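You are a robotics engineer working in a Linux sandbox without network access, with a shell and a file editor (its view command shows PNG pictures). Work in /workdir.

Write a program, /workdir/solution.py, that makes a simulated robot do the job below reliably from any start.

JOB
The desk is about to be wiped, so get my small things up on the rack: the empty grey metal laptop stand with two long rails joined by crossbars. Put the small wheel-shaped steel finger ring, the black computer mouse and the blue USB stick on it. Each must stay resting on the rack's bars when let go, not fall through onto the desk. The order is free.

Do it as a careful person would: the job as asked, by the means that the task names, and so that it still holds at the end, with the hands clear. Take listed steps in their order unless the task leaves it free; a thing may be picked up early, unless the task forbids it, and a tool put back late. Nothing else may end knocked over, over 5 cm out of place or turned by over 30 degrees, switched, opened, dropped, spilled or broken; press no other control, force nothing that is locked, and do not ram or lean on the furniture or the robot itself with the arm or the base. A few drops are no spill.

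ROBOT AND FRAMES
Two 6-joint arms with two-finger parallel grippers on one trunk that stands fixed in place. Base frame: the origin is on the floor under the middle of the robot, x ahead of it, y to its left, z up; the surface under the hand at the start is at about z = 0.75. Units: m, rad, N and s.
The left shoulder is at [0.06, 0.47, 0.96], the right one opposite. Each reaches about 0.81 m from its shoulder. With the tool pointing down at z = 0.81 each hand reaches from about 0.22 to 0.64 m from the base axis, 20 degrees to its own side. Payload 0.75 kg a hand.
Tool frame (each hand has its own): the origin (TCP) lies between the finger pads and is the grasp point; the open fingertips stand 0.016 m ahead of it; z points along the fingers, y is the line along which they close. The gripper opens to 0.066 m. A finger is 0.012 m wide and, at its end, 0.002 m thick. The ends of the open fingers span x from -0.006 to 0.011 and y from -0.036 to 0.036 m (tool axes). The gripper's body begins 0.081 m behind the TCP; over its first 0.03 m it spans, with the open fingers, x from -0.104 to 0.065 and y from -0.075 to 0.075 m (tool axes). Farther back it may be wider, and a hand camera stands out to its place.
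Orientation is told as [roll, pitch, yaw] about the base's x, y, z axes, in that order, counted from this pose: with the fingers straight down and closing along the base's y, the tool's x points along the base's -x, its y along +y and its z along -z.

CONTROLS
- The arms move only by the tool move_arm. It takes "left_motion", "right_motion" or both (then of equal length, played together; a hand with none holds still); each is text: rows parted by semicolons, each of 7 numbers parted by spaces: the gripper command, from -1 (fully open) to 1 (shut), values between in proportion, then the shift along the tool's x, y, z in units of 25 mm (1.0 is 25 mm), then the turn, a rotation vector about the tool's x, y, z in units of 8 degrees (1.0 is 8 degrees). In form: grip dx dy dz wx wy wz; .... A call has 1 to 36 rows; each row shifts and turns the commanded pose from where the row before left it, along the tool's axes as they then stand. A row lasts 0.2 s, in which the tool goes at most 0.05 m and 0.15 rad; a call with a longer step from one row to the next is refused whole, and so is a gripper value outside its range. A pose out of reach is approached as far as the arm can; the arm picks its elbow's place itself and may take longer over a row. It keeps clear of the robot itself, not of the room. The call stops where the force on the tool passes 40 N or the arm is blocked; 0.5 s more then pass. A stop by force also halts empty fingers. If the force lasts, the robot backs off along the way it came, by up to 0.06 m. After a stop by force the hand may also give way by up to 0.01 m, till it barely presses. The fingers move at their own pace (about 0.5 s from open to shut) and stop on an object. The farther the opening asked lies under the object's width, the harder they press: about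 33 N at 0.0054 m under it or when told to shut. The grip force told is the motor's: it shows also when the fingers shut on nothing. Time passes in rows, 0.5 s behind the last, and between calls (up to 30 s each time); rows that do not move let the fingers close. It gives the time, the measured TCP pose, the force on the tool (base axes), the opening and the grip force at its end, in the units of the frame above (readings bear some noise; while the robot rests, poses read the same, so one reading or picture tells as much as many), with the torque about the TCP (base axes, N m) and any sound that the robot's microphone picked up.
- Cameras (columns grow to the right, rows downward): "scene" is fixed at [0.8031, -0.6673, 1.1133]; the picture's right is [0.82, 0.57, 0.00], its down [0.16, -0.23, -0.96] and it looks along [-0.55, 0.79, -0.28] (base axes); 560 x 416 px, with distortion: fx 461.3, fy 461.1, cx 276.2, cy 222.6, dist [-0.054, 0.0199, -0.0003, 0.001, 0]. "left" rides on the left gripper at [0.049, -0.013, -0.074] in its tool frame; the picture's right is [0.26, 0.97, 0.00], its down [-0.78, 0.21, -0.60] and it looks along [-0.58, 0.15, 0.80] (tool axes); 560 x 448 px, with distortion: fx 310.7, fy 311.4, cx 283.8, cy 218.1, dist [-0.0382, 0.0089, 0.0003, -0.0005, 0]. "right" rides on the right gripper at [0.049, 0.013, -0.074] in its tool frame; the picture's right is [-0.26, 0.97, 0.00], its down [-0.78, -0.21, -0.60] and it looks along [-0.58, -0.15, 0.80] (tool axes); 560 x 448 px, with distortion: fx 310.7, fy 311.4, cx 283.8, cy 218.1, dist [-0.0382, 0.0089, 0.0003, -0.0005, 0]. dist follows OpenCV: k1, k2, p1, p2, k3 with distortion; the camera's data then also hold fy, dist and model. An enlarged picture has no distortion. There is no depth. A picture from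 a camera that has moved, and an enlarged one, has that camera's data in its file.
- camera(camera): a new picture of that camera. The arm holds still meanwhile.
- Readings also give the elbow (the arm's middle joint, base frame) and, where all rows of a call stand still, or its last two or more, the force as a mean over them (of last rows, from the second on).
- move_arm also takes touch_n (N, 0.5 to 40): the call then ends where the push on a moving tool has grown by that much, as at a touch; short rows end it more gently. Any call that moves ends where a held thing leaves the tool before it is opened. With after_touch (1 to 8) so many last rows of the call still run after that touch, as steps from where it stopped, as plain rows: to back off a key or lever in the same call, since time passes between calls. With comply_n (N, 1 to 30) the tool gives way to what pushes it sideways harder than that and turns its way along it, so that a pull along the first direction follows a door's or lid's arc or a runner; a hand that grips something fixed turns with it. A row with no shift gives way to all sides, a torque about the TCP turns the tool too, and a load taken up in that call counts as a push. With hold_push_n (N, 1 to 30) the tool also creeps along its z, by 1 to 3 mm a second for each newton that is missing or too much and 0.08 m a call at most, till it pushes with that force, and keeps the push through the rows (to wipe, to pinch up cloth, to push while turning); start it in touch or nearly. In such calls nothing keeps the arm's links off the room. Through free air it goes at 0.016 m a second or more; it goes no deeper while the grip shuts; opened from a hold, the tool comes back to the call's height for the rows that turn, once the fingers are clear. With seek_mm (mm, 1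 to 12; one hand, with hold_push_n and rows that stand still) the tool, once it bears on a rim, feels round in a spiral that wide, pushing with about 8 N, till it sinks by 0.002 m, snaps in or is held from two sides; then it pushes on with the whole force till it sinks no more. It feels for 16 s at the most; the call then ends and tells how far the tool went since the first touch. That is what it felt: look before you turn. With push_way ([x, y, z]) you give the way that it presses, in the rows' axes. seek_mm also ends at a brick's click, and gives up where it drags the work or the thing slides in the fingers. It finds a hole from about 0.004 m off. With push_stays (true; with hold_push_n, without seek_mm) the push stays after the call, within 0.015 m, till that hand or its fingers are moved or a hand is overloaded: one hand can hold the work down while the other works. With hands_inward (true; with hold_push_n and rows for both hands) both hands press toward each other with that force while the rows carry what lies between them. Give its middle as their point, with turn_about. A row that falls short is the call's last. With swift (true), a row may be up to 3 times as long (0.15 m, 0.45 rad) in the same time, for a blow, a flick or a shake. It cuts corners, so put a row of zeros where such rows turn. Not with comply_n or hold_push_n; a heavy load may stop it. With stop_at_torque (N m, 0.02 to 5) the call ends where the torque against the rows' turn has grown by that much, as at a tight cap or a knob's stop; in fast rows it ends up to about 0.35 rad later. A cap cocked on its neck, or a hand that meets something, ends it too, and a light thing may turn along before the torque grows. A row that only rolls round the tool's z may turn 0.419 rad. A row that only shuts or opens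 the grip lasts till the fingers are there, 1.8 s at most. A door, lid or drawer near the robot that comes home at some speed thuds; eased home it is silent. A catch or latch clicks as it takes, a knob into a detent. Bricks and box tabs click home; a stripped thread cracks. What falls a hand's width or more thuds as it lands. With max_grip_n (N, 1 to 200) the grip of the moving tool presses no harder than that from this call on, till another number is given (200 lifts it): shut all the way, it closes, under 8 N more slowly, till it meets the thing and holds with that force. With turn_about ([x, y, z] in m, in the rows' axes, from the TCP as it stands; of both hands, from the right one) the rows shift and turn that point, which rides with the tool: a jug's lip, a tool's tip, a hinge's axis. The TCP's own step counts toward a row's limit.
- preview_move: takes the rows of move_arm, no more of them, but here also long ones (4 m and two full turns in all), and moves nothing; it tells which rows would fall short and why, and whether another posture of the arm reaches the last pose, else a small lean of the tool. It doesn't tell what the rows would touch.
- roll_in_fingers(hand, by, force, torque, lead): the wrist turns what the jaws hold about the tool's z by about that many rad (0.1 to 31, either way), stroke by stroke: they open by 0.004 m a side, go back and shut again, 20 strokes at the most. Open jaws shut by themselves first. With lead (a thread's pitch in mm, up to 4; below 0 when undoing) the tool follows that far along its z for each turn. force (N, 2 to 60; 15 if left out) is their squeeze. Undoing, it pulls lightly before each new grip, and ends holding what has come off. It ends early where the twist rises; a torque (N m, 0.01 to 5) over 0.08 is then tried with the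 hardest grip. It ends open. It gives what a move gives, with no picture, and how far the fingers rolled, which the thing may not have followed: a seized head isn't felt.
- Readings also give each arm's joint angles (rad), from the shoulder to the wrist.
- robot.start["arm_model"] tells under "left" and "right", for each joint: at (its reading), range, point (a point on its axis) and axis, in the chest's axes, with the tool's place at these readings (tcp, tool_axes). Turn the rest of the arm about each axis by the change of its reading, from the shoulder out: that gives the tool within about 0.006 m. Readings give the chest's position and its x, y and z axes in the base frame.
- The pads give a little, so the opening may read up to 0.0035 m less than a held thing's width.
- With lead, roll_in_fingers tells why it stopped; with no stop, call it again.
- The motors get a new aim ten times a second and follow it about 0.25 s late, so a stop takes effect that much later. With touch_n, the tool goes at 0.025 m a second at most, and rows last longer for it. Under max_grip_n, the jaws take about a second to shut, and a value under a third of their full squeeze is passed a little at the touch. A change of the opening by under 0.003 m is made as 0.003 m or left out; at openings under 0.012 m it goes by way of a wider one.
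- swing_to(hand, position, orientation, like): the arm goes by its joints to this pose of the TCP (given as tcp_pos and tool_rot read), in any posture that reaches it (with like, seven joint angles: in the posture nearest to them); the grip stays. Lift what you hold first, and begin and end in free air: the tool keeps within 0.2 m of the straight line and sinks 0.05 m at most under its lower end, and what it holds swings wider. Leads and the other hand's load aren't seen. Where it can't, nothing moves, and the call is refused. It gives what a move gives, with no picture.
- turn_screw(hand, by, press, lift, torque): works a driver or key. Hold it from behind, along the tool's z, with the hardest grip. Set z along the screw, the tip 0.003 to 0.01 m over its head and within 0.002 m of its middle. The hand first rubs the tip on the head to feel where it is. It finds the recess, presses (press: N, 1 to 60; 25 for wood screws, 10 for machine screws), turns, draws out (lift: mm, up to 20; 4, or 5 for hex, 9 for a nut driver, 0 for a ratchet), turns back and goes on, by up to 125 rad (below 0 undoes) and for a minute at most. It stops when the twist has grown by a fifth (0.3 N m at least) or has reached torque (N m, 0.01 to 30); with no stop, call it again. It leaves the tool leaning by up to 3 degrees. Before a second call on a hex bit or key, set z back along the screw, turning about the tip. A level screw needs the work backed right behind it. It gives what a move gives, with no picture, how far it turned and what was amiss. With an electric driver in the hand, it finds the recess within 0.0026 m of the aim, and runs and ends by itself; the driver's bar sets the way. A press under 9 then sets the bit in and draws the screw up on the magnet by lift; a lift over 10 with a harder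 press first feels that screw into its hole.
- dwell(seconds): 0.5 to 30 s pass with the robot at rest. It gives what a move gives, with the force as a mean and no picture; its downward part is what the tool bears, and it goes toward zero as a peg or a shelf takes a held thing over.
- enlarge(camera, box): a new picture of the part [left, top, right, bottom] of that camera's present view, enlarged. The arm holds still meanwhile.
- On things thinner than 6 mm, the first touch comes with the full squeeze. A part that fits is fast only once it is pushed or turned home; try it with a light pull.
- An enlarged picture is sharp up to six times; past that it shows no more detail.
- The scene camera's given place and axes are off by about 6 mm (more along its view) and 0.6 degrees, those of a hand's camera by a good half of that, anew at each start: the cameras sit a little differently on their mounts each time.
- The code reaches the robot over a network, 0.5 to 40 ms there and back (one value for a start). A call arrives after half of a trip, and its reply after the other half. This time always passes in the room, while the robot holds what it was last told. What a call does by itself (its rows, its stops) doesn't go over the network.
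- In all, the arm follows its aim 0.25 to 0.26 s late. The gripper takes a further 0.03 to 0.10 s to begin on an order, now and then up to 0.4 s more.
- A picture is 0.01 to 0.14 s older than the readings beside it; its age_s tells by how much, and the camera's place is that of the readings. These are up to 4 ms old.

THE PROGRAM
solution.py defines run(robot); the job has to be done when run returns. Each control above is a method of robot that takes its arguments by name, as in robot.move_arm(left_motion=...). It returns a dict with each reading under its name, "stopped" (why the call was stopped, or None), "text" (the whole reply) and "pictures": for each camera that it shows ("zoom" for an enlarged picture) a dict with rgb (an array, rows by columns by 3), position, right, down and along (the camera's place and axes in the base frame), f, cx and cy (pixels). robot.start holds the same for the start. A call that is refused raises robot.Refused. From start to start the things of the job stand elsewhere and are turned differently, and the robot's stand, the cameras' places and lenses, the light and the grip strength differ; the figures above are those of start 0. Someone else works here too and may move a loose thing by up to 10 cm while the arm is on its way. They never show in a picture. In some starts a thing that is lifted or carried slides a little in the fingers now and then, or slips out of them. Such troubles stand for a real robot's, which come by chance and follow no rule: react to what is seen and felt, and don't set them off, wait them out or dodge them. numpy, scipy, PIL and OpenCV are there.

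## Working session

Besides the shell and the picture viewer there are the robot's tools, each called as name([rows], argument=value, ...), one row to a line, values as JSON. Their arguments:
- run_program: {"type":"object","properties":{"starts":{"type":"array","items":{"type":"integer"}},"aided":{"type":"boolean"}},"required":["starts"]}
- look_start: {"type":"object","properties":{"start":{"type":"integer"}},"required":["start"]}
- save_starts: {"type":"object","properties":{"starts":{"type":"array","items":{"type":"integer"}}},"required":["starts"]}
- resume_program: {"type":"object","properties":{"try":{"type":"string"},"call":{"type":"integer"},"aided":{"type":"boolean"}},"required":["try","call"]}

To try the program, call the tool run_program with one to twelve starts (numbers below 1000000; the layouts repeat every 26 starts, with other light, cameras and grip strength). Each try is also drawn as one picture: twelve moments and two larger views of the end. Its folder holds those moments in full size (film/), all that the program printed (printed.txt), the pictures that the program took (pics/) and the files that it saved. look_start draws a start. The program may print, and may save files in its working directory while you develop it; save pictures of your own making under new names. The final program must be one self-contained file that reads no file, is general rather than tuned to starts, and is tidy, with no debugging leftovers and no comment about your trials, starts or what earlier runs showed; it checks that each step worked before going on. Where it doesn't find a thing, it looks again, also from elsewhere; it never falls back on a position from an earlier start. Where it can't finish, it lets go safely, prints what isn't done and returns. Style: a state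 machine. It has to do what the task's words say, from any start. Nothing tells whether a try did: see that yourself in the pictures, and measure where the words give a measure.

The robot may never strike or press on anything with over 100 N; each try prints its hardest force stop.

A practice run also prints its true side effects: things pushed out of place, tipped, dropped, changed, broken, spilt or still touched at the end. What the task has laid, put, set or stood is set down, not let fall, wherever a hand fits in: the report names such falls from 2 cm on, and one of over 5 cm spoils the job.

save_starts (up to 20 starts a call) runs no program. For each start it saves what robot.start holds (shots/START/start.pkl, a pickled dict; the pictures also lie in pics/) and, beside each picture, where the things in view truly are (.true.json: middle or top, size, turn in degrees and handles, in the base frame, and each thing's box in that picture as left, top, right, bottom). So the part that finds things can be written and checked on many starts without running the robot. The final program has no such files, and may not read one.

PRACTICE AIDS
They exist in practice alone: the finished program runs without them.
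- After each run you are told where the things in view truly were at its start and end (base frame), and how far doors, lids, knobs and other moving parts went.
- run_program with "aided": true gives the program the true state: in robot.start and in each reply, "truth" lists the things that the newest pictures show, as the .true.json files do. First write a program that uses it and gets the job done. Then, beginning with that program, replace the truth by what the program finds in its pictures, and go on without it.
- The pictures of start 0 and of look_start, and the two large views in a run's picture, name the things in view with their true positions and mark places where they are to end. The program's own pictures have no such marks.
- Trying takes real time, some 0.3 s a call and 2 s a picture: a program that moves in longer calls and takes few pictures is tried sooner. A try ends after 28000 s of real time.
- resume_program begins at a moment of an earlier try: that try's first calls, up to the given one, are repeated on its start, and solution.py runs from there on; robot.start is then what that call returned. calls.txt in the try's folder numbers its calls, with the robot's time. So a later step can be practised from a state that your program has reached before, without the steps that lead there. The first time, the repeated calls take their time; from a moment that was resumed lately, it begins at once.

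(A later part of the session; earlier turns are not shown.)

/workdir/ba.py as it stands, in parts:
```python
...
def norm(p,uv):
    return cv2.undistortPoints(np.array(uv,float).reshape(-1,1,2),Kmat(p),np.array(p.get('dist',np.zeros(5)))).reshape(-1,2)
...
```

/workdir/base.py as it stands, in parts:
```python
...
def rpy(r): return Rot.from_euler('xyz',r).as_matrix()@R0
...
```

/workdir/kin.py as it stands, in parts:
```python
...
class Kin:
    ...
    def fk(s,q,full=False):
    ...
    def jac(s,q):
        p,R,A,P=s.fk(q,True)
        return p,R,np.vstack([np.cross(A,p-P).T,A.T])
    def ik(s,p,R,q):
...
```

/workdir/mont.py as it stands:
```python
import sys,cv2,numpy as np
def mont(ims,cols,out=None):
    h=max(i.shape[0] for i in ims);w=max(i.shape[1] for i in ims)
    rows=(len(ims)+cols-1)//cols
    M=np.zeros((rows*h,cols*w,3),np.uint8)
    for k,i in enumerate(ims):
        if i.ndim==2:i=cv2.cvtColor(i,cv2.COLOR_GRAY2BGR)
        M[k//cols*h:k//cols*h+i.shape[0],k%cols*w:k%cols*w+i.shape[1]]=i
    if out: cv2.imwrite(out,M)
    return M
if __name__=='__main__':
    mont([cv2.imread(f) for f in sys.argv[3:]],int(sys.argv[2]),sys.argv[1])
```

```bash
cd /workdir; cat > an3.py <<'E'
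import pickle,sys,numpy as np
from kin import *
from base import rpy
from PIL import Image,ImageDraw
np.set_printoptions(precision=1,suppress=True,linewidth=200)
L=pickle.load(open(sys.argv[1]+'/log.pkl','rb'))
st=L[0][1]
im=Image.new('RGB',(1500,1080),'white');dr=ImageDraw.Draw(im)
for si,side in enumerate(('left','right')):
    K=Kin(st,side);D=[]
    for k,(tag,r) in enumerate(L):
        if tag.endswith(side):
            q=np.array(r[side+'_joint angles'])[J]
            qm=K.ik(np.array(r[side+'_tcp_pos']),rpy(r[side+'_tool_rot']),q)
            qc=K.ik(*r['cmd'],q)
            Jm=K.jac(qm)[2];tau=Jm.T@np.r_[r[side+'_wrist_force'],r[side+'_torque']]
            D.append((tag[:2],qm,qc,tau))
    qm=np.array([d[1] for d in D]);qc=np.array([d[2] for d in D]);tau=np.array([d[3] for d in D])
    e=(qm-qc)
    for j in range(6):
        a=np.polyfit(e[:,j],tau[:,j],1);print(side,j,'k',round(a[0],1),'off',round(a[1],2),'res',np.std(np.polyval(a,e[:,j])-tau[:,j]).round(2),'e range',np.percentile(e[:,j],[0,10,50,90,100])*1000)
        y0=90+180*j;x0=si*750
        dr.line([x0,y0,x0+740,y0],fill='gray')
        for k in range(1,len(D)):
            x=x0+k*7.6;dq=(qm[k,j]-qm[k-1,j])
            dr.line([x-7.6,y0-e[k-1,j]*3000,x,y0-e[k,j]*3000],fill='black')
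            col='red' if dq>0.002 else 'blue' if dq<-0.002 else 'green' if D[k][0]=='dw' else 'gray'
            dr.ellipse([x-3,y0-e[k,j]*3000-3,x+3,y0-e[k,j]*3000+3],fill=col)
im.save('v/a.png')
E
python3 an3.py runs/006_start14
```

```text
left 0 k 36.4 off 0.0 res 0.3 e range [-6.1 -3.   1.8  4.5  7.6]
left 1 k 25.2 off 0.54 res 1.98 e range [-16.1 -11.5   6.2  31.   34.9]
left 2 k 367.2 off -0.37 res 2.43 e range [-14.9  -8.2   0.8  11.   19.7]
left 3 k 2.7 off -0.0 res 0.14 e range [-7.4 -3.5  3.5 11.9 15. ]
left 4 k -155.3 off -0.02 res 2.19 e range [-13.   -9.3   0.8   7.9  13.1]
left 5 k -2.0 off 0.0 res 0.04 e range [-8.  -5.6 -0.3  8.  13.8]
right 0 k 60.3 off 0.07 res 0.34 e range [-7.5 -4.  -1.   3.   4.7]
right 1 k 8.5 off 0.52 res 2.22 e range [-18.2 -14.    5.2  32.8  36.4]
right 2 k 358.0 off 0.59 res 3.02 e range [-18.9 -11.2  -4.3   9.5  15.5]
right 3 k 0.9 off -0.01 res 0.14 e range [-8.2 -5.2  3.   8.4 11.9]
right 4 k -198.3 off 0.14 res 2.82 e range [-8.9 -6.1  1.7  7.9 14.7]
right 5 k -0.1 off 0.01 res 0.04 e range [-13.5  -6.8  -0.1   4.6   7. ]
```

View /workdir/v/a.png

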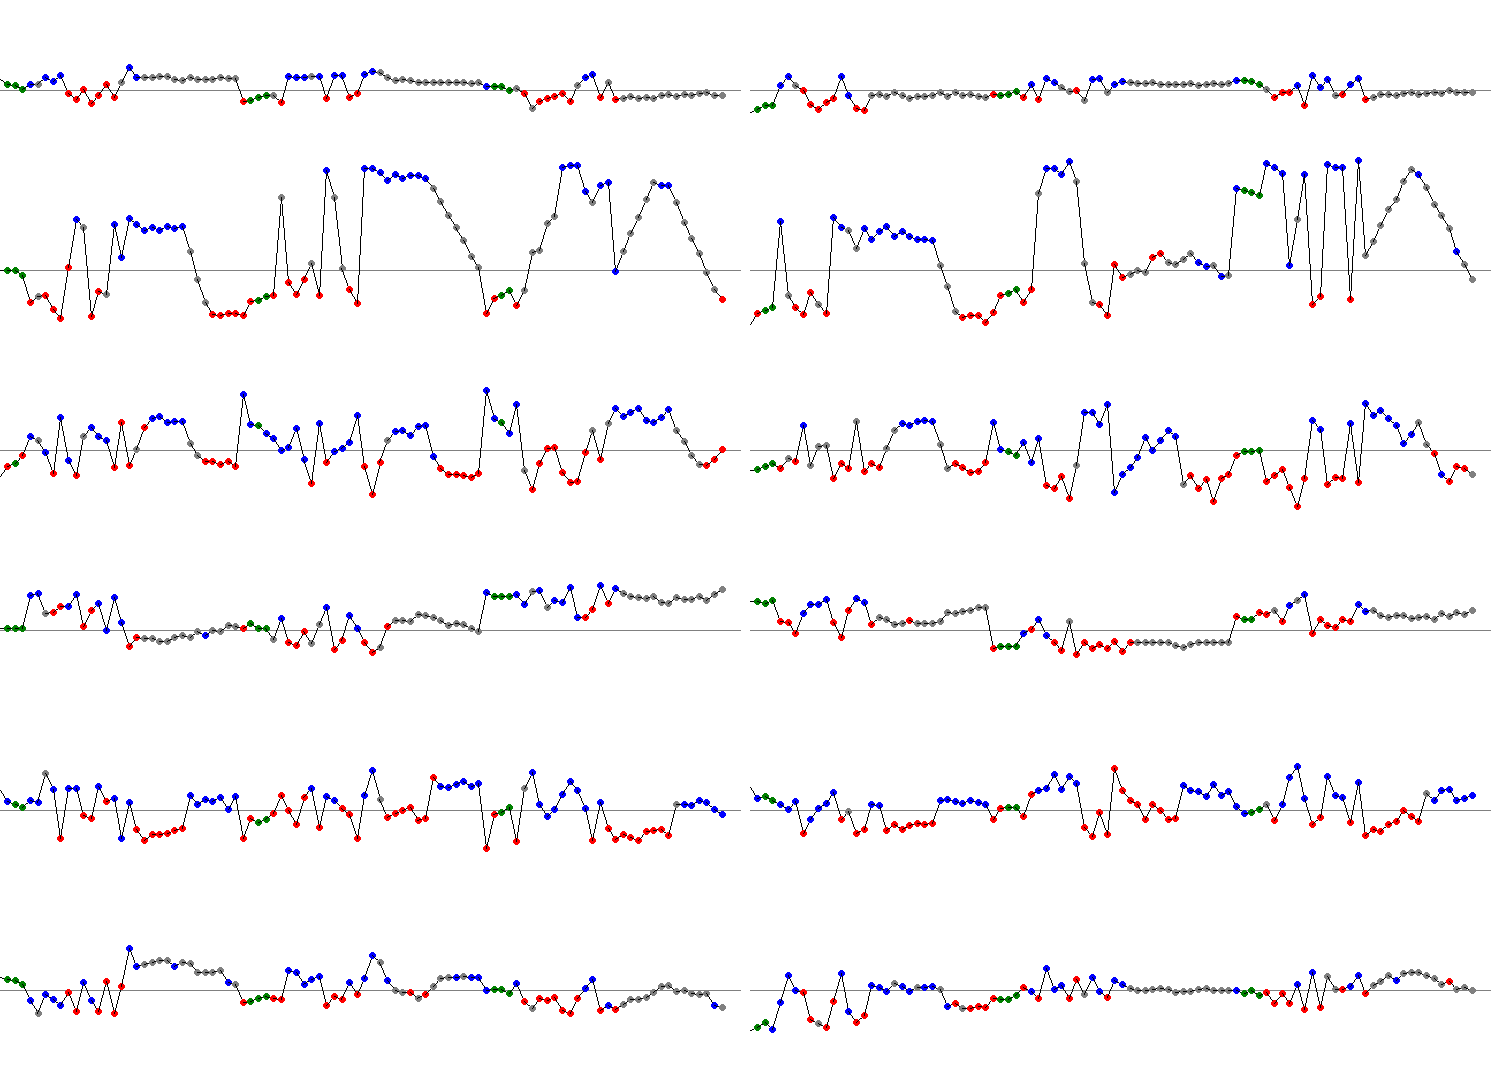

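```bash
cd /workdir; cat > an4.py <<'E'
import pickle,sys,numpy as np
from kin import *
from base import rpy
np.set_printoptions(precision=1,suppress=True,linewidth=200)
L=pickle.load(open(sys.argv[1]+'/log.pkl','rb'))
st=L[0][1];out=[]
for si,side in enumerate(('left','right')):
    K=Kin(st,side);qp=None
    for k,(tag,r) in enumerate(L):
        if tag.endswith(side):
            q=np.array(r[side+'_joint angles'])[J]
            qm=K.ik(np.array(r[side+'_tcp_pos']),rpy(r[side+'_tool_rot']),q)
            qc=K.ik(*r['cmd'],q)
            P=K.fk(qm,True)[3]
            if qp is not None: out.append(np.r_[np.hypot(*(P[4]-P[1])[:2]),qm-qp,qm-qc])
            qp=qm
D=np.array(out)
for j in range(6):
  for lo,hi in((0,0.4),(0.4,0.6)):
    k=(D[:,0]>lo)&(D[:,0]<hi);dq=D[:,1+j];e=D[:,7+j]*1000
    print(j,'reach %.2f'%D[k,0].mean(),*['%s %5.1f+-%3.1f'%(nm,e[k&m].mean(),e[k&m].std()) for nm,m in(('small+',(dq>0.002)&(dq<0.02)),('big+',dq>0.02),('small-',(dq<-0.002)&(dq>-0.02)),('big-',dq<-0.02)) if (k&m).any()])
k=D[:,2]<-0.003;o=np.argsort(D[k,0]);print(np.c_[D[k,0]*100,D[k,8]*1000][o][::3].T)
E
python3 an4.py runs/006_start14; python3 - <<'E'
import pickle,numpy as np
for d in ('19','3'):
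    st,V,X,c=pickle.load(open(f'/workdir/runs/005_start{d}/ba.pkl','rb'))
    k=(X[:,0]<0.7)&(abs(X[:,1]-0.1)<0.3)
    print(np.histogram(X[k,2],np.arange(0.735,0.77,0.001))[0])
E
```

```text
0 reach 0.32 small+  -2.8+-2.9 big+  -3.4+-1.8 small-   2.0+-2.4 big-   4.2+-1.9
0 reach 0.53 small+  -2.3+-1.1 big+  -2.8+-1.3 small-   3.5+-1.1 big-   3.6+-1.6
1 reach 0.32 small+ -12.5+-4.6 big+ -14.4+-2.1 small-  12.3+-2.7 big-  15.8+-1.5
1 reach 0.53 small+  -6.6+-5.6 big+  -9.3+-4.9 small-  25.5+-12.8 big-  32.8+-2.8
2 reach 0.32 small+  -3.8+-4.2 big+  -7.5+-1.4 small-   6.9+-4.3 big-   8.7+-1.4
2 reach 0.53 small+  -7.9+-4.9 big+  -8.6+-3.8 small-   6.2+-5.8 big-   6.3+-8.0
3 reach 0.32 small+   2.0+-2.5 big+   2.2+-4.5 small-   6.9+-4.7 big-   9.3+-2.1
3 reach 0.53 small+  -1.6+-4.4 big+  -0.9+-5.0 small-   7.5+-5.3 big-   8.0+-4.6
4 reach 0.32 small+  -5.8+-2.8 big+  -5.9+-2.5 small-   2.4+-3.1 big-   3.8+-2.3
4 reach 0.53 small+  -3.1+-4.5 big+  -3.4+-6.2 small-   5.4+-3.8 big-   6.2+-3.8
5 reach 0.32 small+  -5.7+-4.9 big+  -5.2+-3.1 small-  -0.1+-5.0 big-   0.6+-6.4
5 reach 0.53 small+  -2.1+-2.3 big+  -3.8+-2.6 small-   2.0+-3.2 big-   3.5+-3.0
[[28.3 28.3 28.5 28.9 31.5 31.6 31.7 32.3 48.4 50.1 50.6 50.7 51.4 52.1 52.9 53.7 54.4 55.2 55.7]
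 [10.2 11.2 14.4 13.7 17.5 13.2 14.3 16.1 28.1 26.3 31.5 32.6 34.7 32.   1.6 34.2 36.4 33.2 35.3]]
[  1   0   0   0   0   0   0   1   0   7  10  16  61  41  30  44 114 213
  73  21   8   1   3   6   4   1   2   5   7   4   1   4   3   2   1]
[  0   0   0   0   0   3   9  12  16  16  30  40  51  70 109  93  76  36
  17   7   4   4   2   1   5   2   4   3   0   1   1   4   3   6   1]
```

```bash
cd /workdir; mkdir -p src; cat > src/10_geometry.py <<'E'
import itertools
from dataclasses import dataclass

import cv2
import numpy as np
from scipy import ndimage
from scipy.optimize import least_squares
from scipy.spatial.transform import Rotation

DESK_Z = 0.75
TIP_AHEAD = 0.016
FULL_OPENING = 0.066
SIDES = {"left": 1.0, "right": -1.0}
UP = np.array([0.0, 0.0, 1.0])
FINGERS_DOWN = np.diag([-1.0, 1.0, -1.0])


class Trouble(Exception):
    """A step did not work out; the text says how."""


# ---------------------------------------------------------------- geometry

def turn(vector):
    return Rotation.from_rotvec(vector).as_matrix()


def turn_between(a, b):
    """Rotation vector, in base axes, that takes orientation a to b."""
    return Rotation.from_matrix(b @ a.T).as_rotvec()


def about_z(angle):
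    return turn([0.0, 0.0, angle])


def heading(angle):
    return np.array([np.cos(angle), np.sin(angle), 0.0])


def wrap(angle, period=2 * np.pi):
    return (angle + period / 2) % period - period / 2


def hand_axes(yaw, lean=0.0, bank=0.0):
    """Fingers down, leaning ahead by lean and to the hand's left by bank."""
    return about_z(yaw) @ turn([bank, 0, 0]) @ turn([0, -lean, 0]) @ FINGERS_DOWN


class Chain:
    """Kinematics of one arm, in its joint readings."""

    MOVING = [0, 1, 3, 4, 5, 6]

    def __init__(self, start, side):
        model = start["arm_model"][side]
        origin = np.array(start["chest position"])
        chest = np.array(start["chest axes"]).T
        self.zero = np.array(model["at"])[self.MOVING]
        self.limits = np.array(model["range"])[self.MOVING]
        self.points = np.array(model["point"])[self.MOVING] @ chest.T + origin
        axes = np.array(model["axis"])[self.MOVING] @ chest.T
        self.axes = axes / np.linalg.norm(axes, axis=1, keepdims=True)
        self.skews = np.cross(np.eye(3), self.axes[:, None, :])
        self.tcp = chest @ model["tcp"] + origin
        self.tool = Rotation.from_matrix(chest @ np.array(model["tool_axes"]).T).as_matrix()
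        self.shoulder = self.points[1]
        self.hand_length = float(np.linalg.norm(self.tcp - self.points[4]))

    def frames(self, q):
        """Tool place and axes, and each joint's axis and point."""
        rot, shift = np.eye(3), np.zeros(3)
        axes, points = [], []
        for axis, point, skew, angle in zip(self.axes, self.points, self.skews, q - self.zero):
            axes.append(rot @ axis)
            points.append(rot @ point + shift)
            step = np.eye(3) + np.sin(angle) * skew + (1 - np.cos(angle)) * skew @ skew
            shift = shift + rot @ (point - step @ point)
            rot = rot @ step
        return rot @ self.tcp + shift, rot @ self.tool, np.array(axes), np.array(points)

    def pose(self, q):
        return self.frames(q)[:2]

    def stretch(self, place, axes):
        """Distance from the shoulder to the wrist at this tool pose."""
        return float(np.linalg.norm(place - self.hand_length * axes[:, 2] - self.shoulder))

    def solve(self, place, axes, q):
        """Joint angles near q for a tool pose, or None."""
        q = np.array(q, float)
        for _ in range(60):
            at, rot, joint_axes, points = self.frames(q)
            error = np.r_[place - at, turn_between(rot, axes)]
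            if np.abs(error).max() < 1e-5:
                return q
            jac = np.vstack([np.cross(joint_axes, at - points).T, joint_axes.T])
            step = np.linalg.solve(jac.T @ jac + 1e-6 * np.eye(6), jac.T @ error)
            q += step * min(1.0, 0.25 / np.abs(step).max())
        return None


# ---------------------------------------------------------------- pictures

class View:
    """A hand camera's picture, placed by the arm's present calibration."""

    def __init__(self, picture, arm):
        self.arm, self.q, self.opening = arm, arm.q.copy(), arm.opening
        self.rgb = np.asarray(picture["rgb"], np.uint8)
        self.height, self.width = self.rgb.shape[:2]
        self.focal = np.array([picture["f"], picture.get("fy", picture["f"])], float)
        self.centre = np.array([picture["cx"], picture["cy"]], float)
        self.dist = np.array(picture.get("dist", np.zeros(5)), float)
        told = np.array([picture["right"], picture["down"], picture["along"]]).T
        place, axes = arm.chain.pose(self.q)
        self.mount_axes = axes.T @ Rotation.from_matrix(told).as_matrix()
        self.mount_place = axes.T @ (np.array(picture["position"]) - place)
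        self.refresh()

    def refresh(self):
        self.place, self.axes = self.pose_with(self.arm.errors)
        self.tool_place, self.tool_axes = self.arm.chain.pose(self.q + self.arm.errors[:6])

    def pose_with(self, errors):
        """Camera pose, given joint offsets (6), mount shift (3) and mount turn (3)."""
        place, axes = self.arm.chain.pose(self.q + errors[:6])
        return (place + axes @ (self.mount_place + errors[6:9]),
                axes @ turn(errors[9:12]) @ self.mount_axes)

    def project(self, points):
        """Pixels of base frame points; far outside the picture for points out of view."""
        local = (np.asarray(points, float) - self.place) @ self.axes
        depth = np.maximum(local[..., 2], 1e-3)
        x, y = np.clip(local[..., 0] / depth, -3, 3), np.clip(local[..., 1] / depth, -3, 3)
        k1, k2, p1, p2, _ = self.dist
        r2 = x * x + y * y
        gain = 1 + r2 * (k1 + k2 * r2)
        bent = np.stack([x * gain + 2 * p1 * x * y + p2 * (r2 + 2 * x * x),
                         y * gain + p1 * (r2 + 2 * y * y) + 2 * p2 * x * y], -1)
        return np.where(local[..., 2:] > 1e-3, bent * self.focal + self.centre, -1e4)

    def slopes(self, pixels):
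        """Undistorted camera coordinates at unit depth."""
        lens = np.array([[self.focal[0], 0, self.centre[0]], [0, self.focal[1], self.centre[1]], [0, 0, 1]])
        flat = np.asarray(pixels, float).reshape(-1, 1, 2)
        return cv2.undistortPoints(flat, lens, self.dist).reshape(-1, 2)

    def rays(self, pixels):
        slopes = self.slopes(pixels)
        rays = np.c_[slopes, np.ones(len(slopes))] @ self.axes.T
        return rays / np.linalg.norm(rays, axis=1, keepdims=True)

    def on_plane(self, pixels, z):
        rays = self.rays(pixels)
        return self.place + rays * ((z - self.place[2]) / np.minimum(rays[:, 2:], -1e-3))

    def finger_mask(self, margin=0.0):
        """Pixels that the hand's own fingers may cover."""
        mask = np.zeros((self.height, self.width), np.uint8)
        for sign in (-1, 1):
            outline = (FINGER_HULL + [0, self.opening / 2, 0]) * [1, sign, 1]
            outline = (outline[:, None] + margin * CUBE).reshape(-1, 3)
            local = (outline @ self.tool_axes.T + self.tool_place - self.place) @ self.axes
            pixels = local[:, :2] / np.maximum(local[:, 2:], 0.004) * self.focal + self.centre
            cv2.fillConvexPoly(mask, cv2.convexHull(np.round(pixels).astype(np.int32)), 1)
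        return mask > 0


CUBE = np.array(list(itertools.product((-1.0, 1.0), repeat=3)))
# Corners of one finger in tool axes, y counted outward from its pad.
FINGER_HULL = np.array([
    [-0.006, 0.0, 0.016], [0.006, 0.0, 0.016], [-0.006, 0.003, 0.016], [0.006, 0.003, 0.016],
    [-0.022, 0.0, -0.06], [0.02, 0.0, -0.06], [-0.022, 0.04, -0.06], [0.02, 0.04, -0.06],
    [-0.012, 0.03, -0.03], [0.018, 0.03, -0.03]])
E
cat > src/20_arm.py <<'E'


# ---------------------------------------------------------------- the arms

class Arm:
    """Moves one hand to true poses, allowing for joint offsets and joint friction."""

    MAX_STRETCH = 0.592
    ROW_SHIFT, ROW_TURN, ROW_TIME = 0.025, np.radians(8), 0.2

    def __init__(self, robot, side):
        self.robot, self.side, self.sign = robot, side, SIDES[side]
        self.chain = Chain(robot.start, side)
        self.errors = np.zeros(12)
        self.grip = -1.0
        self.read(robot.start)
        self.aim = self.chain.pose(self.q)
        self.slack = np.zeros(6)

    def read(self, reply):
        angles = np.array(reply[self.side + "_joint angles"])[Chain.MOVING]
        axes = Rotation.from_euler("xyz", reply[self.side + "_tool_rot"]).as_matrix() @ FINGERS_DOWN
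        finer = self.chain.solve(np.array(reply[self.side + "_tcp_pos"]), axes, angles)
        self.q = finer if finer is not None and np.abs(finer - angles).max() < 0.02 else angles
        self.opening = reply[self.side + "_opening"]
        self.squeeze = reply[self.side + "_finger_force"]

    @property
    def pose(self):
        return self.chain.pose(self.q + self.errors[:6])

    def joints_for(self, place, axes, near=None):
        """Joint readings for a true tool pose, or None where it is out of reach."""
        if self.chain.stretch(place, axes) > self.MAX_STRETCH:
            return None
        offsets = self.errors[:6]
        q = self.chain.solve(place, axes, (self.q if near is None else near) + offsets)
        if q is None:
            return None
        q = q - offsets
        low, high = self.chain.limits.T
        return q if np.all((q > low + 0.06) & (q < high - 0.06)) and q[2] > 0.3 else None

    def lead(self, q, slack):
        """How far the aim must lie from q, with each joint pulled by slack (-1 to 1) of its friction."""
        wrist = self.chain.frames(q)[3][4]
        reach = np.hypot(*(wrist - self.chain.shoulder)[:2])
        friction = np.array([0.003, 0.004 + 0.033 * reach, 0.0065, 0.003, 0.004, 0.003])
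        sag = np.array([0.0, 0.052 * (reach - 0.31), 0.0, 0.0, 0.0, 0.0])
        return friction * slack - sag, friction

    def path_to(self, place, axes, speed):
        """Joint readings, row by row, along a straight line."""
        here, now = self.pose
        spin = turn_between(now, axes)
        count = int(np.ceil(max(np.linalg.norm(place - here) / (speed * self.ROW_TIME),
                                np.linalg.norm(spin) / 0.09, 1)))
        path, q = [], self.q
        for share in np.arange(1, count + 1) / count:
            at, rot = here + share * (place - here), turn(share * spin) @ now
            if share < 1:
                at = self.within_reach(at, rot)
            q = self.joints_for(at, rot, q)
            if q is None:
                raise Trouble(f"the {self.side} hand cannot reach {np.round(place, 3)}")
            path.append(q)
        return path

    def within_reach(self, place, axes, spare=0.002):
        """The place, drawn in level toward the shoulder as far as needed."""
        inward = (self.chain.shoulder - place) * [1, 1, 0]
        inward /= np.linalg.norm(inward)
        for _ in range(4):
            place = place + inward * max(0.0, self.chain.stretch(place, axes) + spare - self.MAX_STRETCH)
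        return place

    def row_to(self, place, axes):
        """Rows that take the aim to a pose."""
        shift, spin = place - self.aim[0], turn_between(self.aim[1], axes)
        count = int(np.ceil(max(np.linalg.norm(shift) / 0.045, np.linalg.norm(spin) / 0.14, 1)))
        rows = []
        for _ in range(count):
            at, rot = self.aim
            rows.append(np.r_[self.grip, rot.T @ shift / count / self.ROW_SHIFT,
                              rot.T @ spin / count / self.ROW_TURN])
            self.aim = at + shift / count, turn(spin / count) @ rot
        return rows

    def send(self, rows, **options):
        """Plays rows; gives the reason for a stop, or None."""
        for first in range(0, len(rows), 36):
            text = ";".join(" ".join(f"{value:.6f}" for value in row) for row in rows[first:first + 36])
            reply = self.robot.move_arm(**{self.side + "_motion": text}, **options)
            self.read(reply)
            if reply["stopped"]:
                self.aim, self.slack = self.chain.pose(self.q), np.zeros(6)
                return reply["stopped"]
        return None

    def move(self, place, axes, speed=0.12):
        """One straight move; gives the reason for a stop, or None."""
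        q, slack = self.q, self.slack
        aimed = self.chain.solve(*self.aim, q)
        bias = np.zeros(6) if aimed is None else np.clip(aimed - q - self.lead(q, slack)[0], -0.03, 0.03)
        rows, anchor = [], q
        for q in self.path_to(np.asarray(place, float), axes, speed):
            moving = np.abs(q - anchor) > 0.0007
            slack, anchor = np.where(moving, np.sign(q - anchor), slack), np.where(moving, q, anchor)
            rows += self.row_to(*self.chain.pose(q + self.lead(q, slack)[0] + bias))
        stopped = self.send(rows + self.row_to(*self.aim))
        if not stopped:
            self.slack = slack
        return stopped

    def settle(self, place, axes, tolerance=0.001, speed=0.05, tries=4):
        """Moves until the hand is within tolerance of the pose; gives the distance left."""
        for _ in range(tries):
            stopped = self.move(place, axes, speed)
            left = float(np.linalg.norm(self.pose[0] - place))
            if stopped or left < tolerance:
                break
        return left

    def set_opening(self, opening, **options):
        self.grip = float(np.clip(1 - 2 * opening / FULL_OPENING, -1, 1))
        return self.send(self.row_to(*self.aim) * 3, **options)

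    def look(self):
        self.read(self.robot.dwell(seconds=0.5))
        return View(self.robot.camera(camera=self.side)["pictures"][self.side], self)

    def zoom(self, view, points):
        """An enlarged picture of the present view around base frame points, or None."""
        pixels = view.project(points)
        size = np.array([view.width, view.height])
        low, high = np.maximum(pixels.min(0), 0), np.minimum(pixels.max(0), size)
        if np.any(high - low < 8):
            return None
        half = size * np.clip(((high - low) / size).max(), 1 / 5, 1.0) / 2
        middle = np.clip((low + high) / 2, half, size - half)
        box = [int(round(value)) for value in (*(middle - half), *(middle + half))]
        return View(self.robot.enlarge(camera=self.side, box=box)["pictures"]["zoom"], self)
E
cat > src/30_calib.py <<'E'


# ---------------------------------------------------------------- self-calibration

# Survey poses of the left hand (x, y, z, yaw, lean, bank); the right one mirrors them.
SURVEY = [
    (0.36, 0.34, 0.99, 0.3, 0.0, 0.0),
    (0.30, 0.30, 0.98, 0.0, -0.45, 0.0),
    (0.44, 0.30, 0.93, -0.9, -0.1, 0.25),
    (0.55, 0.25, 0.99, -0.3, -0.15, 0.0),
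    (0.60, 0.18, 0.95, 0.2, 0.3, -0.25),
    (0.47, 0.10, 0.92, 1.0, 0.0, -0.1),
    (0.42, 0.08, 1.00, 0.1, -0.1, 0.0),
    (0.31, 0.06, 0.99, 0.0, -0.45, 0.0),
    (0.33, 0.17, 0.93, -0.5, 0.15, 0.2),
]
ERROR_SPREAD = np.array([0.02, 0.008, 0.008, 0.04, 0.04, 0.04] + [0.003] * 3 + [0.005] * 3)
VIEW_SPREAD = np.array([0.0003] * 3 + [0.0012] * 3)


def feature_tracks(views):
    """Desk features seen in three views or more: view numbers, track numbers, slopes, first guesses."""
    sift = cv2.SIFT_create(1800, contrastThreshold=0.012)
    slopes, looks = [], []
    for view in views:
        grey = cv2.cvtColor(view.rgb, cv2.COLOR_RGB2GRAY)
        grey = (255 * (grey / 255.0) ** 0.6).astype(np.uint8)
        keys, found = sift.detectAndCompute(grey, (~view.finger_mask(0.004)).astype(np.uint8))
        if len(keys) < 2:
            keys, found = [cv2.KeyPoint(0, 0, 1)] * 2, np.ones((2, 128), np.float32)
        slopes.append(view.slopes(np.array([key.pt for key in keys]) - 0.25))
        looks.append(np.sqrt(found / found.sum(1, keepdims=True)))
    parent = {}

    def root(node):
        while parent.setdefault(node, node) != node:
            node = parent[node]
        return node

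    for i, j in itertools.combinations(range(len(views)), 2):
        likeness = looks[i] @ looks[j].T
        own = np.arange(len(likeness))
        best = likeness.argmax(1)
        second, first = np.partition(likeness, -2, axis=1)[:, -2:].T
        clear = (1 - first < 0.6 * (1 - second)) & (likeness.argmax(0)[best] == own)
        a, b = own[clear], best[clear]
        if len(a) < 14:
            continue
        agree = cv2.findEssentialMat(slopes[i][a], slopes[j][b], np.eye(3), cv2.RANSAC, 0.999, 0.003)[1]
        if agree is not None and agree.sum() >= 12:
            for m, n in zip(a[agree[:, 0] > 0], b[agree[:, 0] > 0]):
                parent[root((i, m))] = root((j, n))
    groups = {}
    for node in list(parent):
        groups.setdefault(root(node), []).append(node)
    sightings, guesses = [], []
    for group in groups.values():
        if len(group) < 3 or len({i for i, _ in group}) < len(group):
            continue
        rays = np.array([views[i].axes @ np.r_[slopes[i][m], 1] for i, m in group])
        point, firmness = meet(np.array([views[i].place for i, _ in group]), rays)
        if firmness > 0.02 and abs(point[2] - DESK_Z) < 0.12 and np.hypot(*point[:2]) < 1.1:
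            sightings += [(i, len(guesses), *slopes[i][m]) for i, m in group]
            guesses.append(point)
    sightings = np.array(sightings).reshape(-1, 4)
    return sightings[:, 0].astype(int), sightings[:, 1].astype(int), sightings[:, 2:], np.array(guesses)


def meet(origins, rays):
    """The point nearest to all rays, and how firmly they fix it."""
    rays = rays / np.linalg.norm(rays, axis=1, keepdims=True)
    across = np.eye(3) - rays[:, :, None] * rays[:, None, :]
    total = across.sum(0) + 1e-9 * np.eye(3)
    return np.linalg.solve(total, np.einsum("nij,nj->i", across, origins)), np.linalg.eigvalsh(total)[0]


def calibrate(arms, views):
    """Bundle adjustment for each arm's joint offsets and camera mount.

    Gives the number of well fitting sightings for each arm."""
    seen_in, track, slopes, points = feature_tracks(views)
    if len(points) < 40:
        return [0] * len(arms)
    owner = np.array([arms.index(view.arm) for view in views])
    shared = 12 * len(arms)
    spread = np.r_[np.tile(ERROR_SPREAD, len(arms)), np.tile(VIEW_SPREAD, len(views))]
    state = np.r_[np.concatenate([arm.errors for arm in arms]), np.zeros(6 * len(views))]
    for sweep in range(30):
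        places, axes = np.zeros((len(views), 3)), np.zeros((len(views), 3, 3))
        follows = np.zeros((len(views), 6, len(state)))
        for i, view in enumerate(views):
            mine, own = slice(12 * owner[i], 12 * owner[i] + 12), slice(shared + 6 * i, shared + 6 * i + 6)
            place, rot = view.pose_with(state[mine])
            _, tool, joint_axes, joint_points = view.arm.chain.frames(view.q + state[mine][:6])
            follows[i, :3, mine] = np.c_[np.cross(joint_axes, place - joint_points).T, tool, np.zeros((3, 3))]
            follows[i, 3:, mine] = np.c_[joint_axes.T, np.zeros((3, 3)), tool]
            follows[i, :, own] = np.eye(6)
            places[i], axes[i] = place + state[own][:3], turn(state[own][3:]) @ rot
        offset = points[track] - places[seen_in]
        local = np.einsum("nji,nj->ni", axes[seen_in], offset)
        depth = np.maximum(local[:, 2:], 0.03)
        miss = (local[:, :2] / depth - slopes) / 0.0016
        size = np.linalg.norm(miss, axis=1)
        weight = 1 / np.sqrt(1 + (size / max(1.0, 40 * 0.75 ** sweep)) ** 2)
        lens = np.concatenate([np.tile(np.eye(2), (len(local), 1, 1)), -(local[:, :2] / depth)[:, :, None]], 2)
        by_point = np.einsum("nab,ncb->nac", lens, axes[seen_in]) * (weight / depth[:, 0] / 0.0016)[:, None, None]
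        by_pose = np.concatenate([-by_point, np.cross(by_point, offset[:, None])], 2)
        by_state = by_pose @ follows[seen_in]
        miss *= weight[:, None]
        stiff = np.tile(100 * np.eye(3), (len(points), 1, 1))
        pull, link = np.zeros((len(points), 3)), np.zeros((len(points), 3, len(state)))
        np.add.at(stiff, track, by_point.transpose(0, 2, 1) @ by_point)
        np.add.at(pull, track, np.einsum("nab,na->nb", by_point, miss))
        np.add.at(link, track, by_point.transpose(0, 2, 1) @ by_state)
        loose = np.linalg.inv(stiff)
        flat, flat_link = by_state.reshape(-1, len(state)), link.reshape(-1, len(state))
        eased = (loose @ link).reshape(-1, len(state))
        step = -np.linalg.solve(flat.T @ flat - flat_link.T @ eased + np.diag(spread ** -2),
                                flat.T @ miss.ravel() - eased.T @ pull.ravel() + state / spread ** 2)
        state += step
        points = points - np.einsum("nab,nb->na", loose, pull + link @ step)
    for k, arm in enumerate(arms):
        arm.errors = state[12 * k:12 * k + 12].copy()
    for view in views:
        view.refresh()
    calibrate.debug = points, np.bincount(track, size < 2) / np.bincount(track), np.bincount(track), np.median(size), state[shared:].reshape(-1, 6)
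    return [int(np.sum((owner[seen_in] == k) & (size < 2))) for k in range(len(arms))]
E
cat > dev.py <<'E'

# ---- dev harness
import pickle as _pk, time as _time
class Logged:
    def __init__(s,robot):
        s._r=robot;s.start=robot.start;s.Refused=robot.Refused;s.log=[('start',{},robot.start)]
    def __getattr__(s,n):
        def f(**kw):
            r=getattr(s._r,n)(**kw);s.log.append((n,kw,r));return r
        return f
    def dump(s,**extra):
        _pk.dump((s.log,extra),open('log.pkl','wb'))
def pack(v):
    d=dict(v.__dict__);d['arm']=v.arm.side;return d
E
cat > explore1.py <<'E'
def survey(robot):
    arms=[Arm(robot,s) for s in SIDES]
    for a in arms: a.move(np.array([0.30,0.38*a.sign,1.0]),hand_axes(0))
    views=[]
    for a in arms:
        for x,y,z,yaw,lean,bank in SURVEY:
            s=a.sign
            try: st=a.move(np.array([x,y*s,z]),hand_axes(yaw*s,lean,bank*s),0.15)
            except Trouble as e: print(e);continue
            if st: print(st)
            views.append(a.look())
        a.move(np.array([0.30,0.38*a.sign,1.0]),hand_axes(0),0.15)
    t=_time.time();print(calibrate(arms,views),_time.time()-t)
    for a in arms: print(np.degrees(a.errors[:6]).round(2),(a.errors[6:9]*1000).round(1),np.degrees(a.errors[9:]).round(2))
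    return arms,views
E
cat src/[123]*.py dev.py explore1.py > solution.py; cat >> solution.py <<'E'
def run(robot):
    robot=Logged(robot);more=[];views=[]
    try:
        arms,views=survey(robot)
        T={t['name']:t for t in robot.start['truth']}
        L,R=arms
        def shot(a,target,yaw,lean,dist,rad,tag,bank=0):
            ax=hand_axes(yaw,lean,bank)
            cam=np.array([0.049,-0.013*a.sign,-0.074]);d=np.array([-0.3,0.13*a.sign,0.95]);d/=np.linalg.norm(d)
            p=target-ax@(cam+d*dist)
            p[2]=max(p[2],0.84)
            try:
                a.move(np.maximum(a.pose[0],[-9,-9,0.88]),a.pose[1]);a.move(np.maximum(p,[-9,-9,0.88]),ax);e=a.settle(p,ax)
            except Trouble as e: print(tag,e);return
            v=a.look();more.append((tag,v));z=a.zoom(v,target+CUBE*rad)
            if z: more.append((tag+'_z',z))
        m=np.array(T['computer mouse']['centre'])
        for yaw,lean in [(0,-0.3),(0,0.2),(0,0.6),(-0.8,0.3),(-1.5,-0.2),(-1.5,0.5),(-2.2,0.1),(-1.2,0),(0.0,-0.1),(0.8,0.2),(1.5,0.1),(1.5,-0.2),(1.2,0.5)]:
            shot(L,m,yaw,lean,0.22,[0.055,0.035,0.015],'mouse')
        m=np.array(T['steel finger ring']['centre'])
        for yaw,lean in [(0.5,0.0),(-0.7,0.2)]: shot(L,m,yaw,lean,0.18,0.015,'ring')
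        m=np.array(T['laptop stand']['centre'])
        for yaw,lean,off in [(-1.4,0.5,[-0.09,0.07,0]),(-1.4,0.5,[0.08,0.07,0]),(0,0.4,[0.08,0.07,0]),(-2.2,0.3,[-0.09,0.07,0])]: shot(L,m+off,yaw,lean,0.22,0.03,'stand')
        L.move(np.array([0.4,0.15,1.0]),hand_axes(-0.5))
        L.move(np.array([0.45,0.42,0.95]),hand_axes(0,-0.2))
        for o in (0.066,0.045,0.025,0.0):
            L.set_opening(o);more.append(('fing',L.look()))
        L.set_opening(0.066)
        L.move(np.array([0.3,0.38,1.0]),hand_axes(0))
        m=np.array(T['usb stick']['centre'])
        for yaw,lean in [(0.0,0.0),(1.2,0.3),(-1.0,0)]: shot(R,m,yaw,lean,0.18,[0.03,0.03,0.005],'usb')
    finally:
        robot.dump(views=[pack(v) for v in views],more=[(t,pack(v)) for t,v in more])
E
```

```text
(no output)
```

run_program(starts=[19], aided=true)

```text
start 19: the program ran to its end; ended at 257 s after 227 calls; force stops 0; side effects: none; picture: runs/007_start19/film.png
truly, at the start (base frame, m): steel finger ring middle [0.381, 0.279, 0.754], turned -171.0 degrees; laptop stand middle [0.339, 0.064, 0.766], turned -86.0 degrees; computer mouse middle [0.532, 0.284, 0.772], turned 83.0 degrees; usb stick middle [0.273, -0.157, 0.754], turned 74.0 degrees; second mouse button middle [0.501, 0.302, 0.775], slid to -0.0 (shut 0.0, open 0.001); mouse wheel middle [0.501, 0.288, 0.775], turned to -0.0 degrees (shut 0.0, open 360.0); main mouse button middle [0.497, 0.274, 0.775], slid to -0.0 (shut 0.0, open 0.001); forward-arrow key middle [0.56, 0.353, 0.778], slid to -0.0 (shut 0.0, open 0.004); down-arrow key middle [0.56, 0.375, 0.778], slid to -0.0 (shut 0.0, open 0.004); back-arrow key middle [0.56, 0.394, 0.778], slid to -0.0 (shut 0.0, open 0.004); second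 control key middle [0.56, 0.413, 0.778], slid to -0.0 (shut 0.0, open 0.004); page-down key middle [0.579, 0.353, 0.78], slid to -0.0 (shut 0.0, open 0.004); up-arrow key middle [0.579, 0.375, 0.78], slid to -0.0 (shut 0.0, open 0.004); function key middle [0.56, 0.432, 0.778], slid to -0.0 (shut 0.0, open 0.004); second shift key middle [0.579, 0.401, 0.78], slid to -0.0 (shut 0.0, open 0.004); second alt key middle [0.56, 0.451, 0.778], slid to -0.0 (shut 0.0, open 0.004)
truly, at the end (base frame, m): steel finger ring middle [0.381, 0.279, 0.754], turned -171.0 degrees; laptop stand middle [0.339, 0.064, 0.766], turned -86.0 degrees; computer mouse middle [0.532, 0.284, 0.772], turned 83.0 degrees; usb stick middle [0.273, -0.157, 0.754], turned 74.0 degrees; grey felt coaster middle [0.48, -0.12, 0.752], turned -90.0 degrees; second mouse button middle [0.501, 0.302, 0.775], slid to -0.0 (shut 0.0, open 0.001); mouse wheel middle [0.501, 0.288, 0.775], turned to -0.0 degrees (shut 0.0, open 360.0); main mouse button middle [0.497, 0.274, 0.775], slid to -0.0 (shut 0.0, open 0.001); mouse forward button middle [0.503, 0.264, 0.77], slid to -0.0 (shut 0.0, open 0.001); wooden wrist rest middle [0.494, 0.5, 0.762], turned -90.0 degrees; mouse back button middle [0.519, 0.262, 0.774], slid to -0.0 (shut 0.0, open 0.001); forward-arrow key middle [0.56, 0.353, 0.778], slid to -0.0 (shut 0.0, open 0.004); second shift key middle [0.579, 0.401, 0.78], slid to -0.0 (shut 0.0, open 0.004); page-down key middle [0.579, 0.353, 0.78], slid to -0.0 (shut 0.0, open 0.004); space bar middle [0.56, 0.52, 0.778], slid to -0.0 (shut 0.0, open 0.004); enter key middle [0.598, 0.387, 0.781], slid to -0.0 (shut 0.0, open 0.004)
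truly, parts that move: second mouse button slides from 0 (shut) to 1 (open) mm: -0 at the start, -0 to -0 on the way, -0 at the end; mouse wheel turns from 0 (shut) to 360 (open) degrees: -0 at the start, -0 to -0 on the way, -0 at the end; main mouse button slides from 0 (shut) to 1 (open) mm: -0 at the start, -0 to -0 on the way, -0 at the end; forward-arrow key slides from 0 (shut) to 4 (open) mm: -0 at the start, -0 to -0 on the way, -0 at the end; down-arrow key slides from 0 (shut) to 4 (open) mm: -0 at the start, -0 to -0 on the way, -0 at the end; back-arrow key slides from 0 (shut) to 4 (open) mm: -0 at the start, -0 to -0 on the way, -0 at the end; second control key slides from 0 (shut) to 4 (open) mm: -0 at the start, -0 to -0 on the way, -0 at the end; page-down key slides from 0 (shut) to 4 (open) mm: -0 at the start, -0 to -0 on the way, -0 at the end
the left hand cannot reach [0.55 0.25 0.99]
the left hand cannot reach [0.42 0.08 1.  ]
the right hand cannot reach [ 0.55 -0.25  0.99]
the right hand cannot reach [ 0.42 -0.08  1.  ]
[88, 229] 6.821957111358643
[ 1.08  0.01 -0.3  -2.15 -0.29  1.86] [ 0.9 -1.9  0.8] [-0.06  0.05 -0.02]
[-0.99 -0.07 -0.1   1.46  0.74 -2.31] [ 3.5  4.5 -4.7] [-0.36 -0.46 -0.06]
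mouse the left hand cannot reach [0.556 0.269 0.905]
```

```bash
cd /workdir; cat > off.py <<'E'
import glob,pickle,sys,types,time
exec(''.join(open(f).read() for f in sorted(glob.glob('/workdir/src/[1-8]*.py'))))
from mont import mont
np.set_printoptions(precision=4,suppress=True,linewidth=200)
def load(d):
    log,ex=pickle.load(open(f'/workdir/runs/{d}/log.pkl','rb'))
    robot=types.SimpleNamespace(start=log[0][2])
    arms={s:Arm(robot,s) for s in SIDES}
    def un(p):
        v=View.__new__(View);v.__dict__.update(p);v.arm=arms[p['arm']];return v
    return log,ex,arms,un
def bgr(v,g=0.6): return (255*(v.rgb[...,::-1]/255.)**g).astype(np.uint8).copy()
E
cat > t.py <<'E'
from off import *
log,ex,arms,un=load('007_start19')
V=[un(p) for p in ex['views']]
ims=[]
for v in V[:8]+[un(p) for t,p in ex['more'] if t=='fing']:
    im=bgr(v);cv2.drawContours(im,cv2.findContours(v.finger_mask(0.004).astype(np.uint8),0,1)[0],-1,(0,0,255));cv2.drawContours(im,cv2.findContours(v.finger_mask(0).astype(np.uint8),0,1)[0],-1,(0,255,0));ims.append(cv2.resize(im,None,fx=.75,fy=.75,interpolation=cv2.INTER_AREA))
mont(ims,4,'v/a.png')
mont([bgr(un(p)) for t,p in ex['more'] if t=='mouse_z'],4,'v/b.png')
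E
python3 t.py
```

```text
(no output)
```

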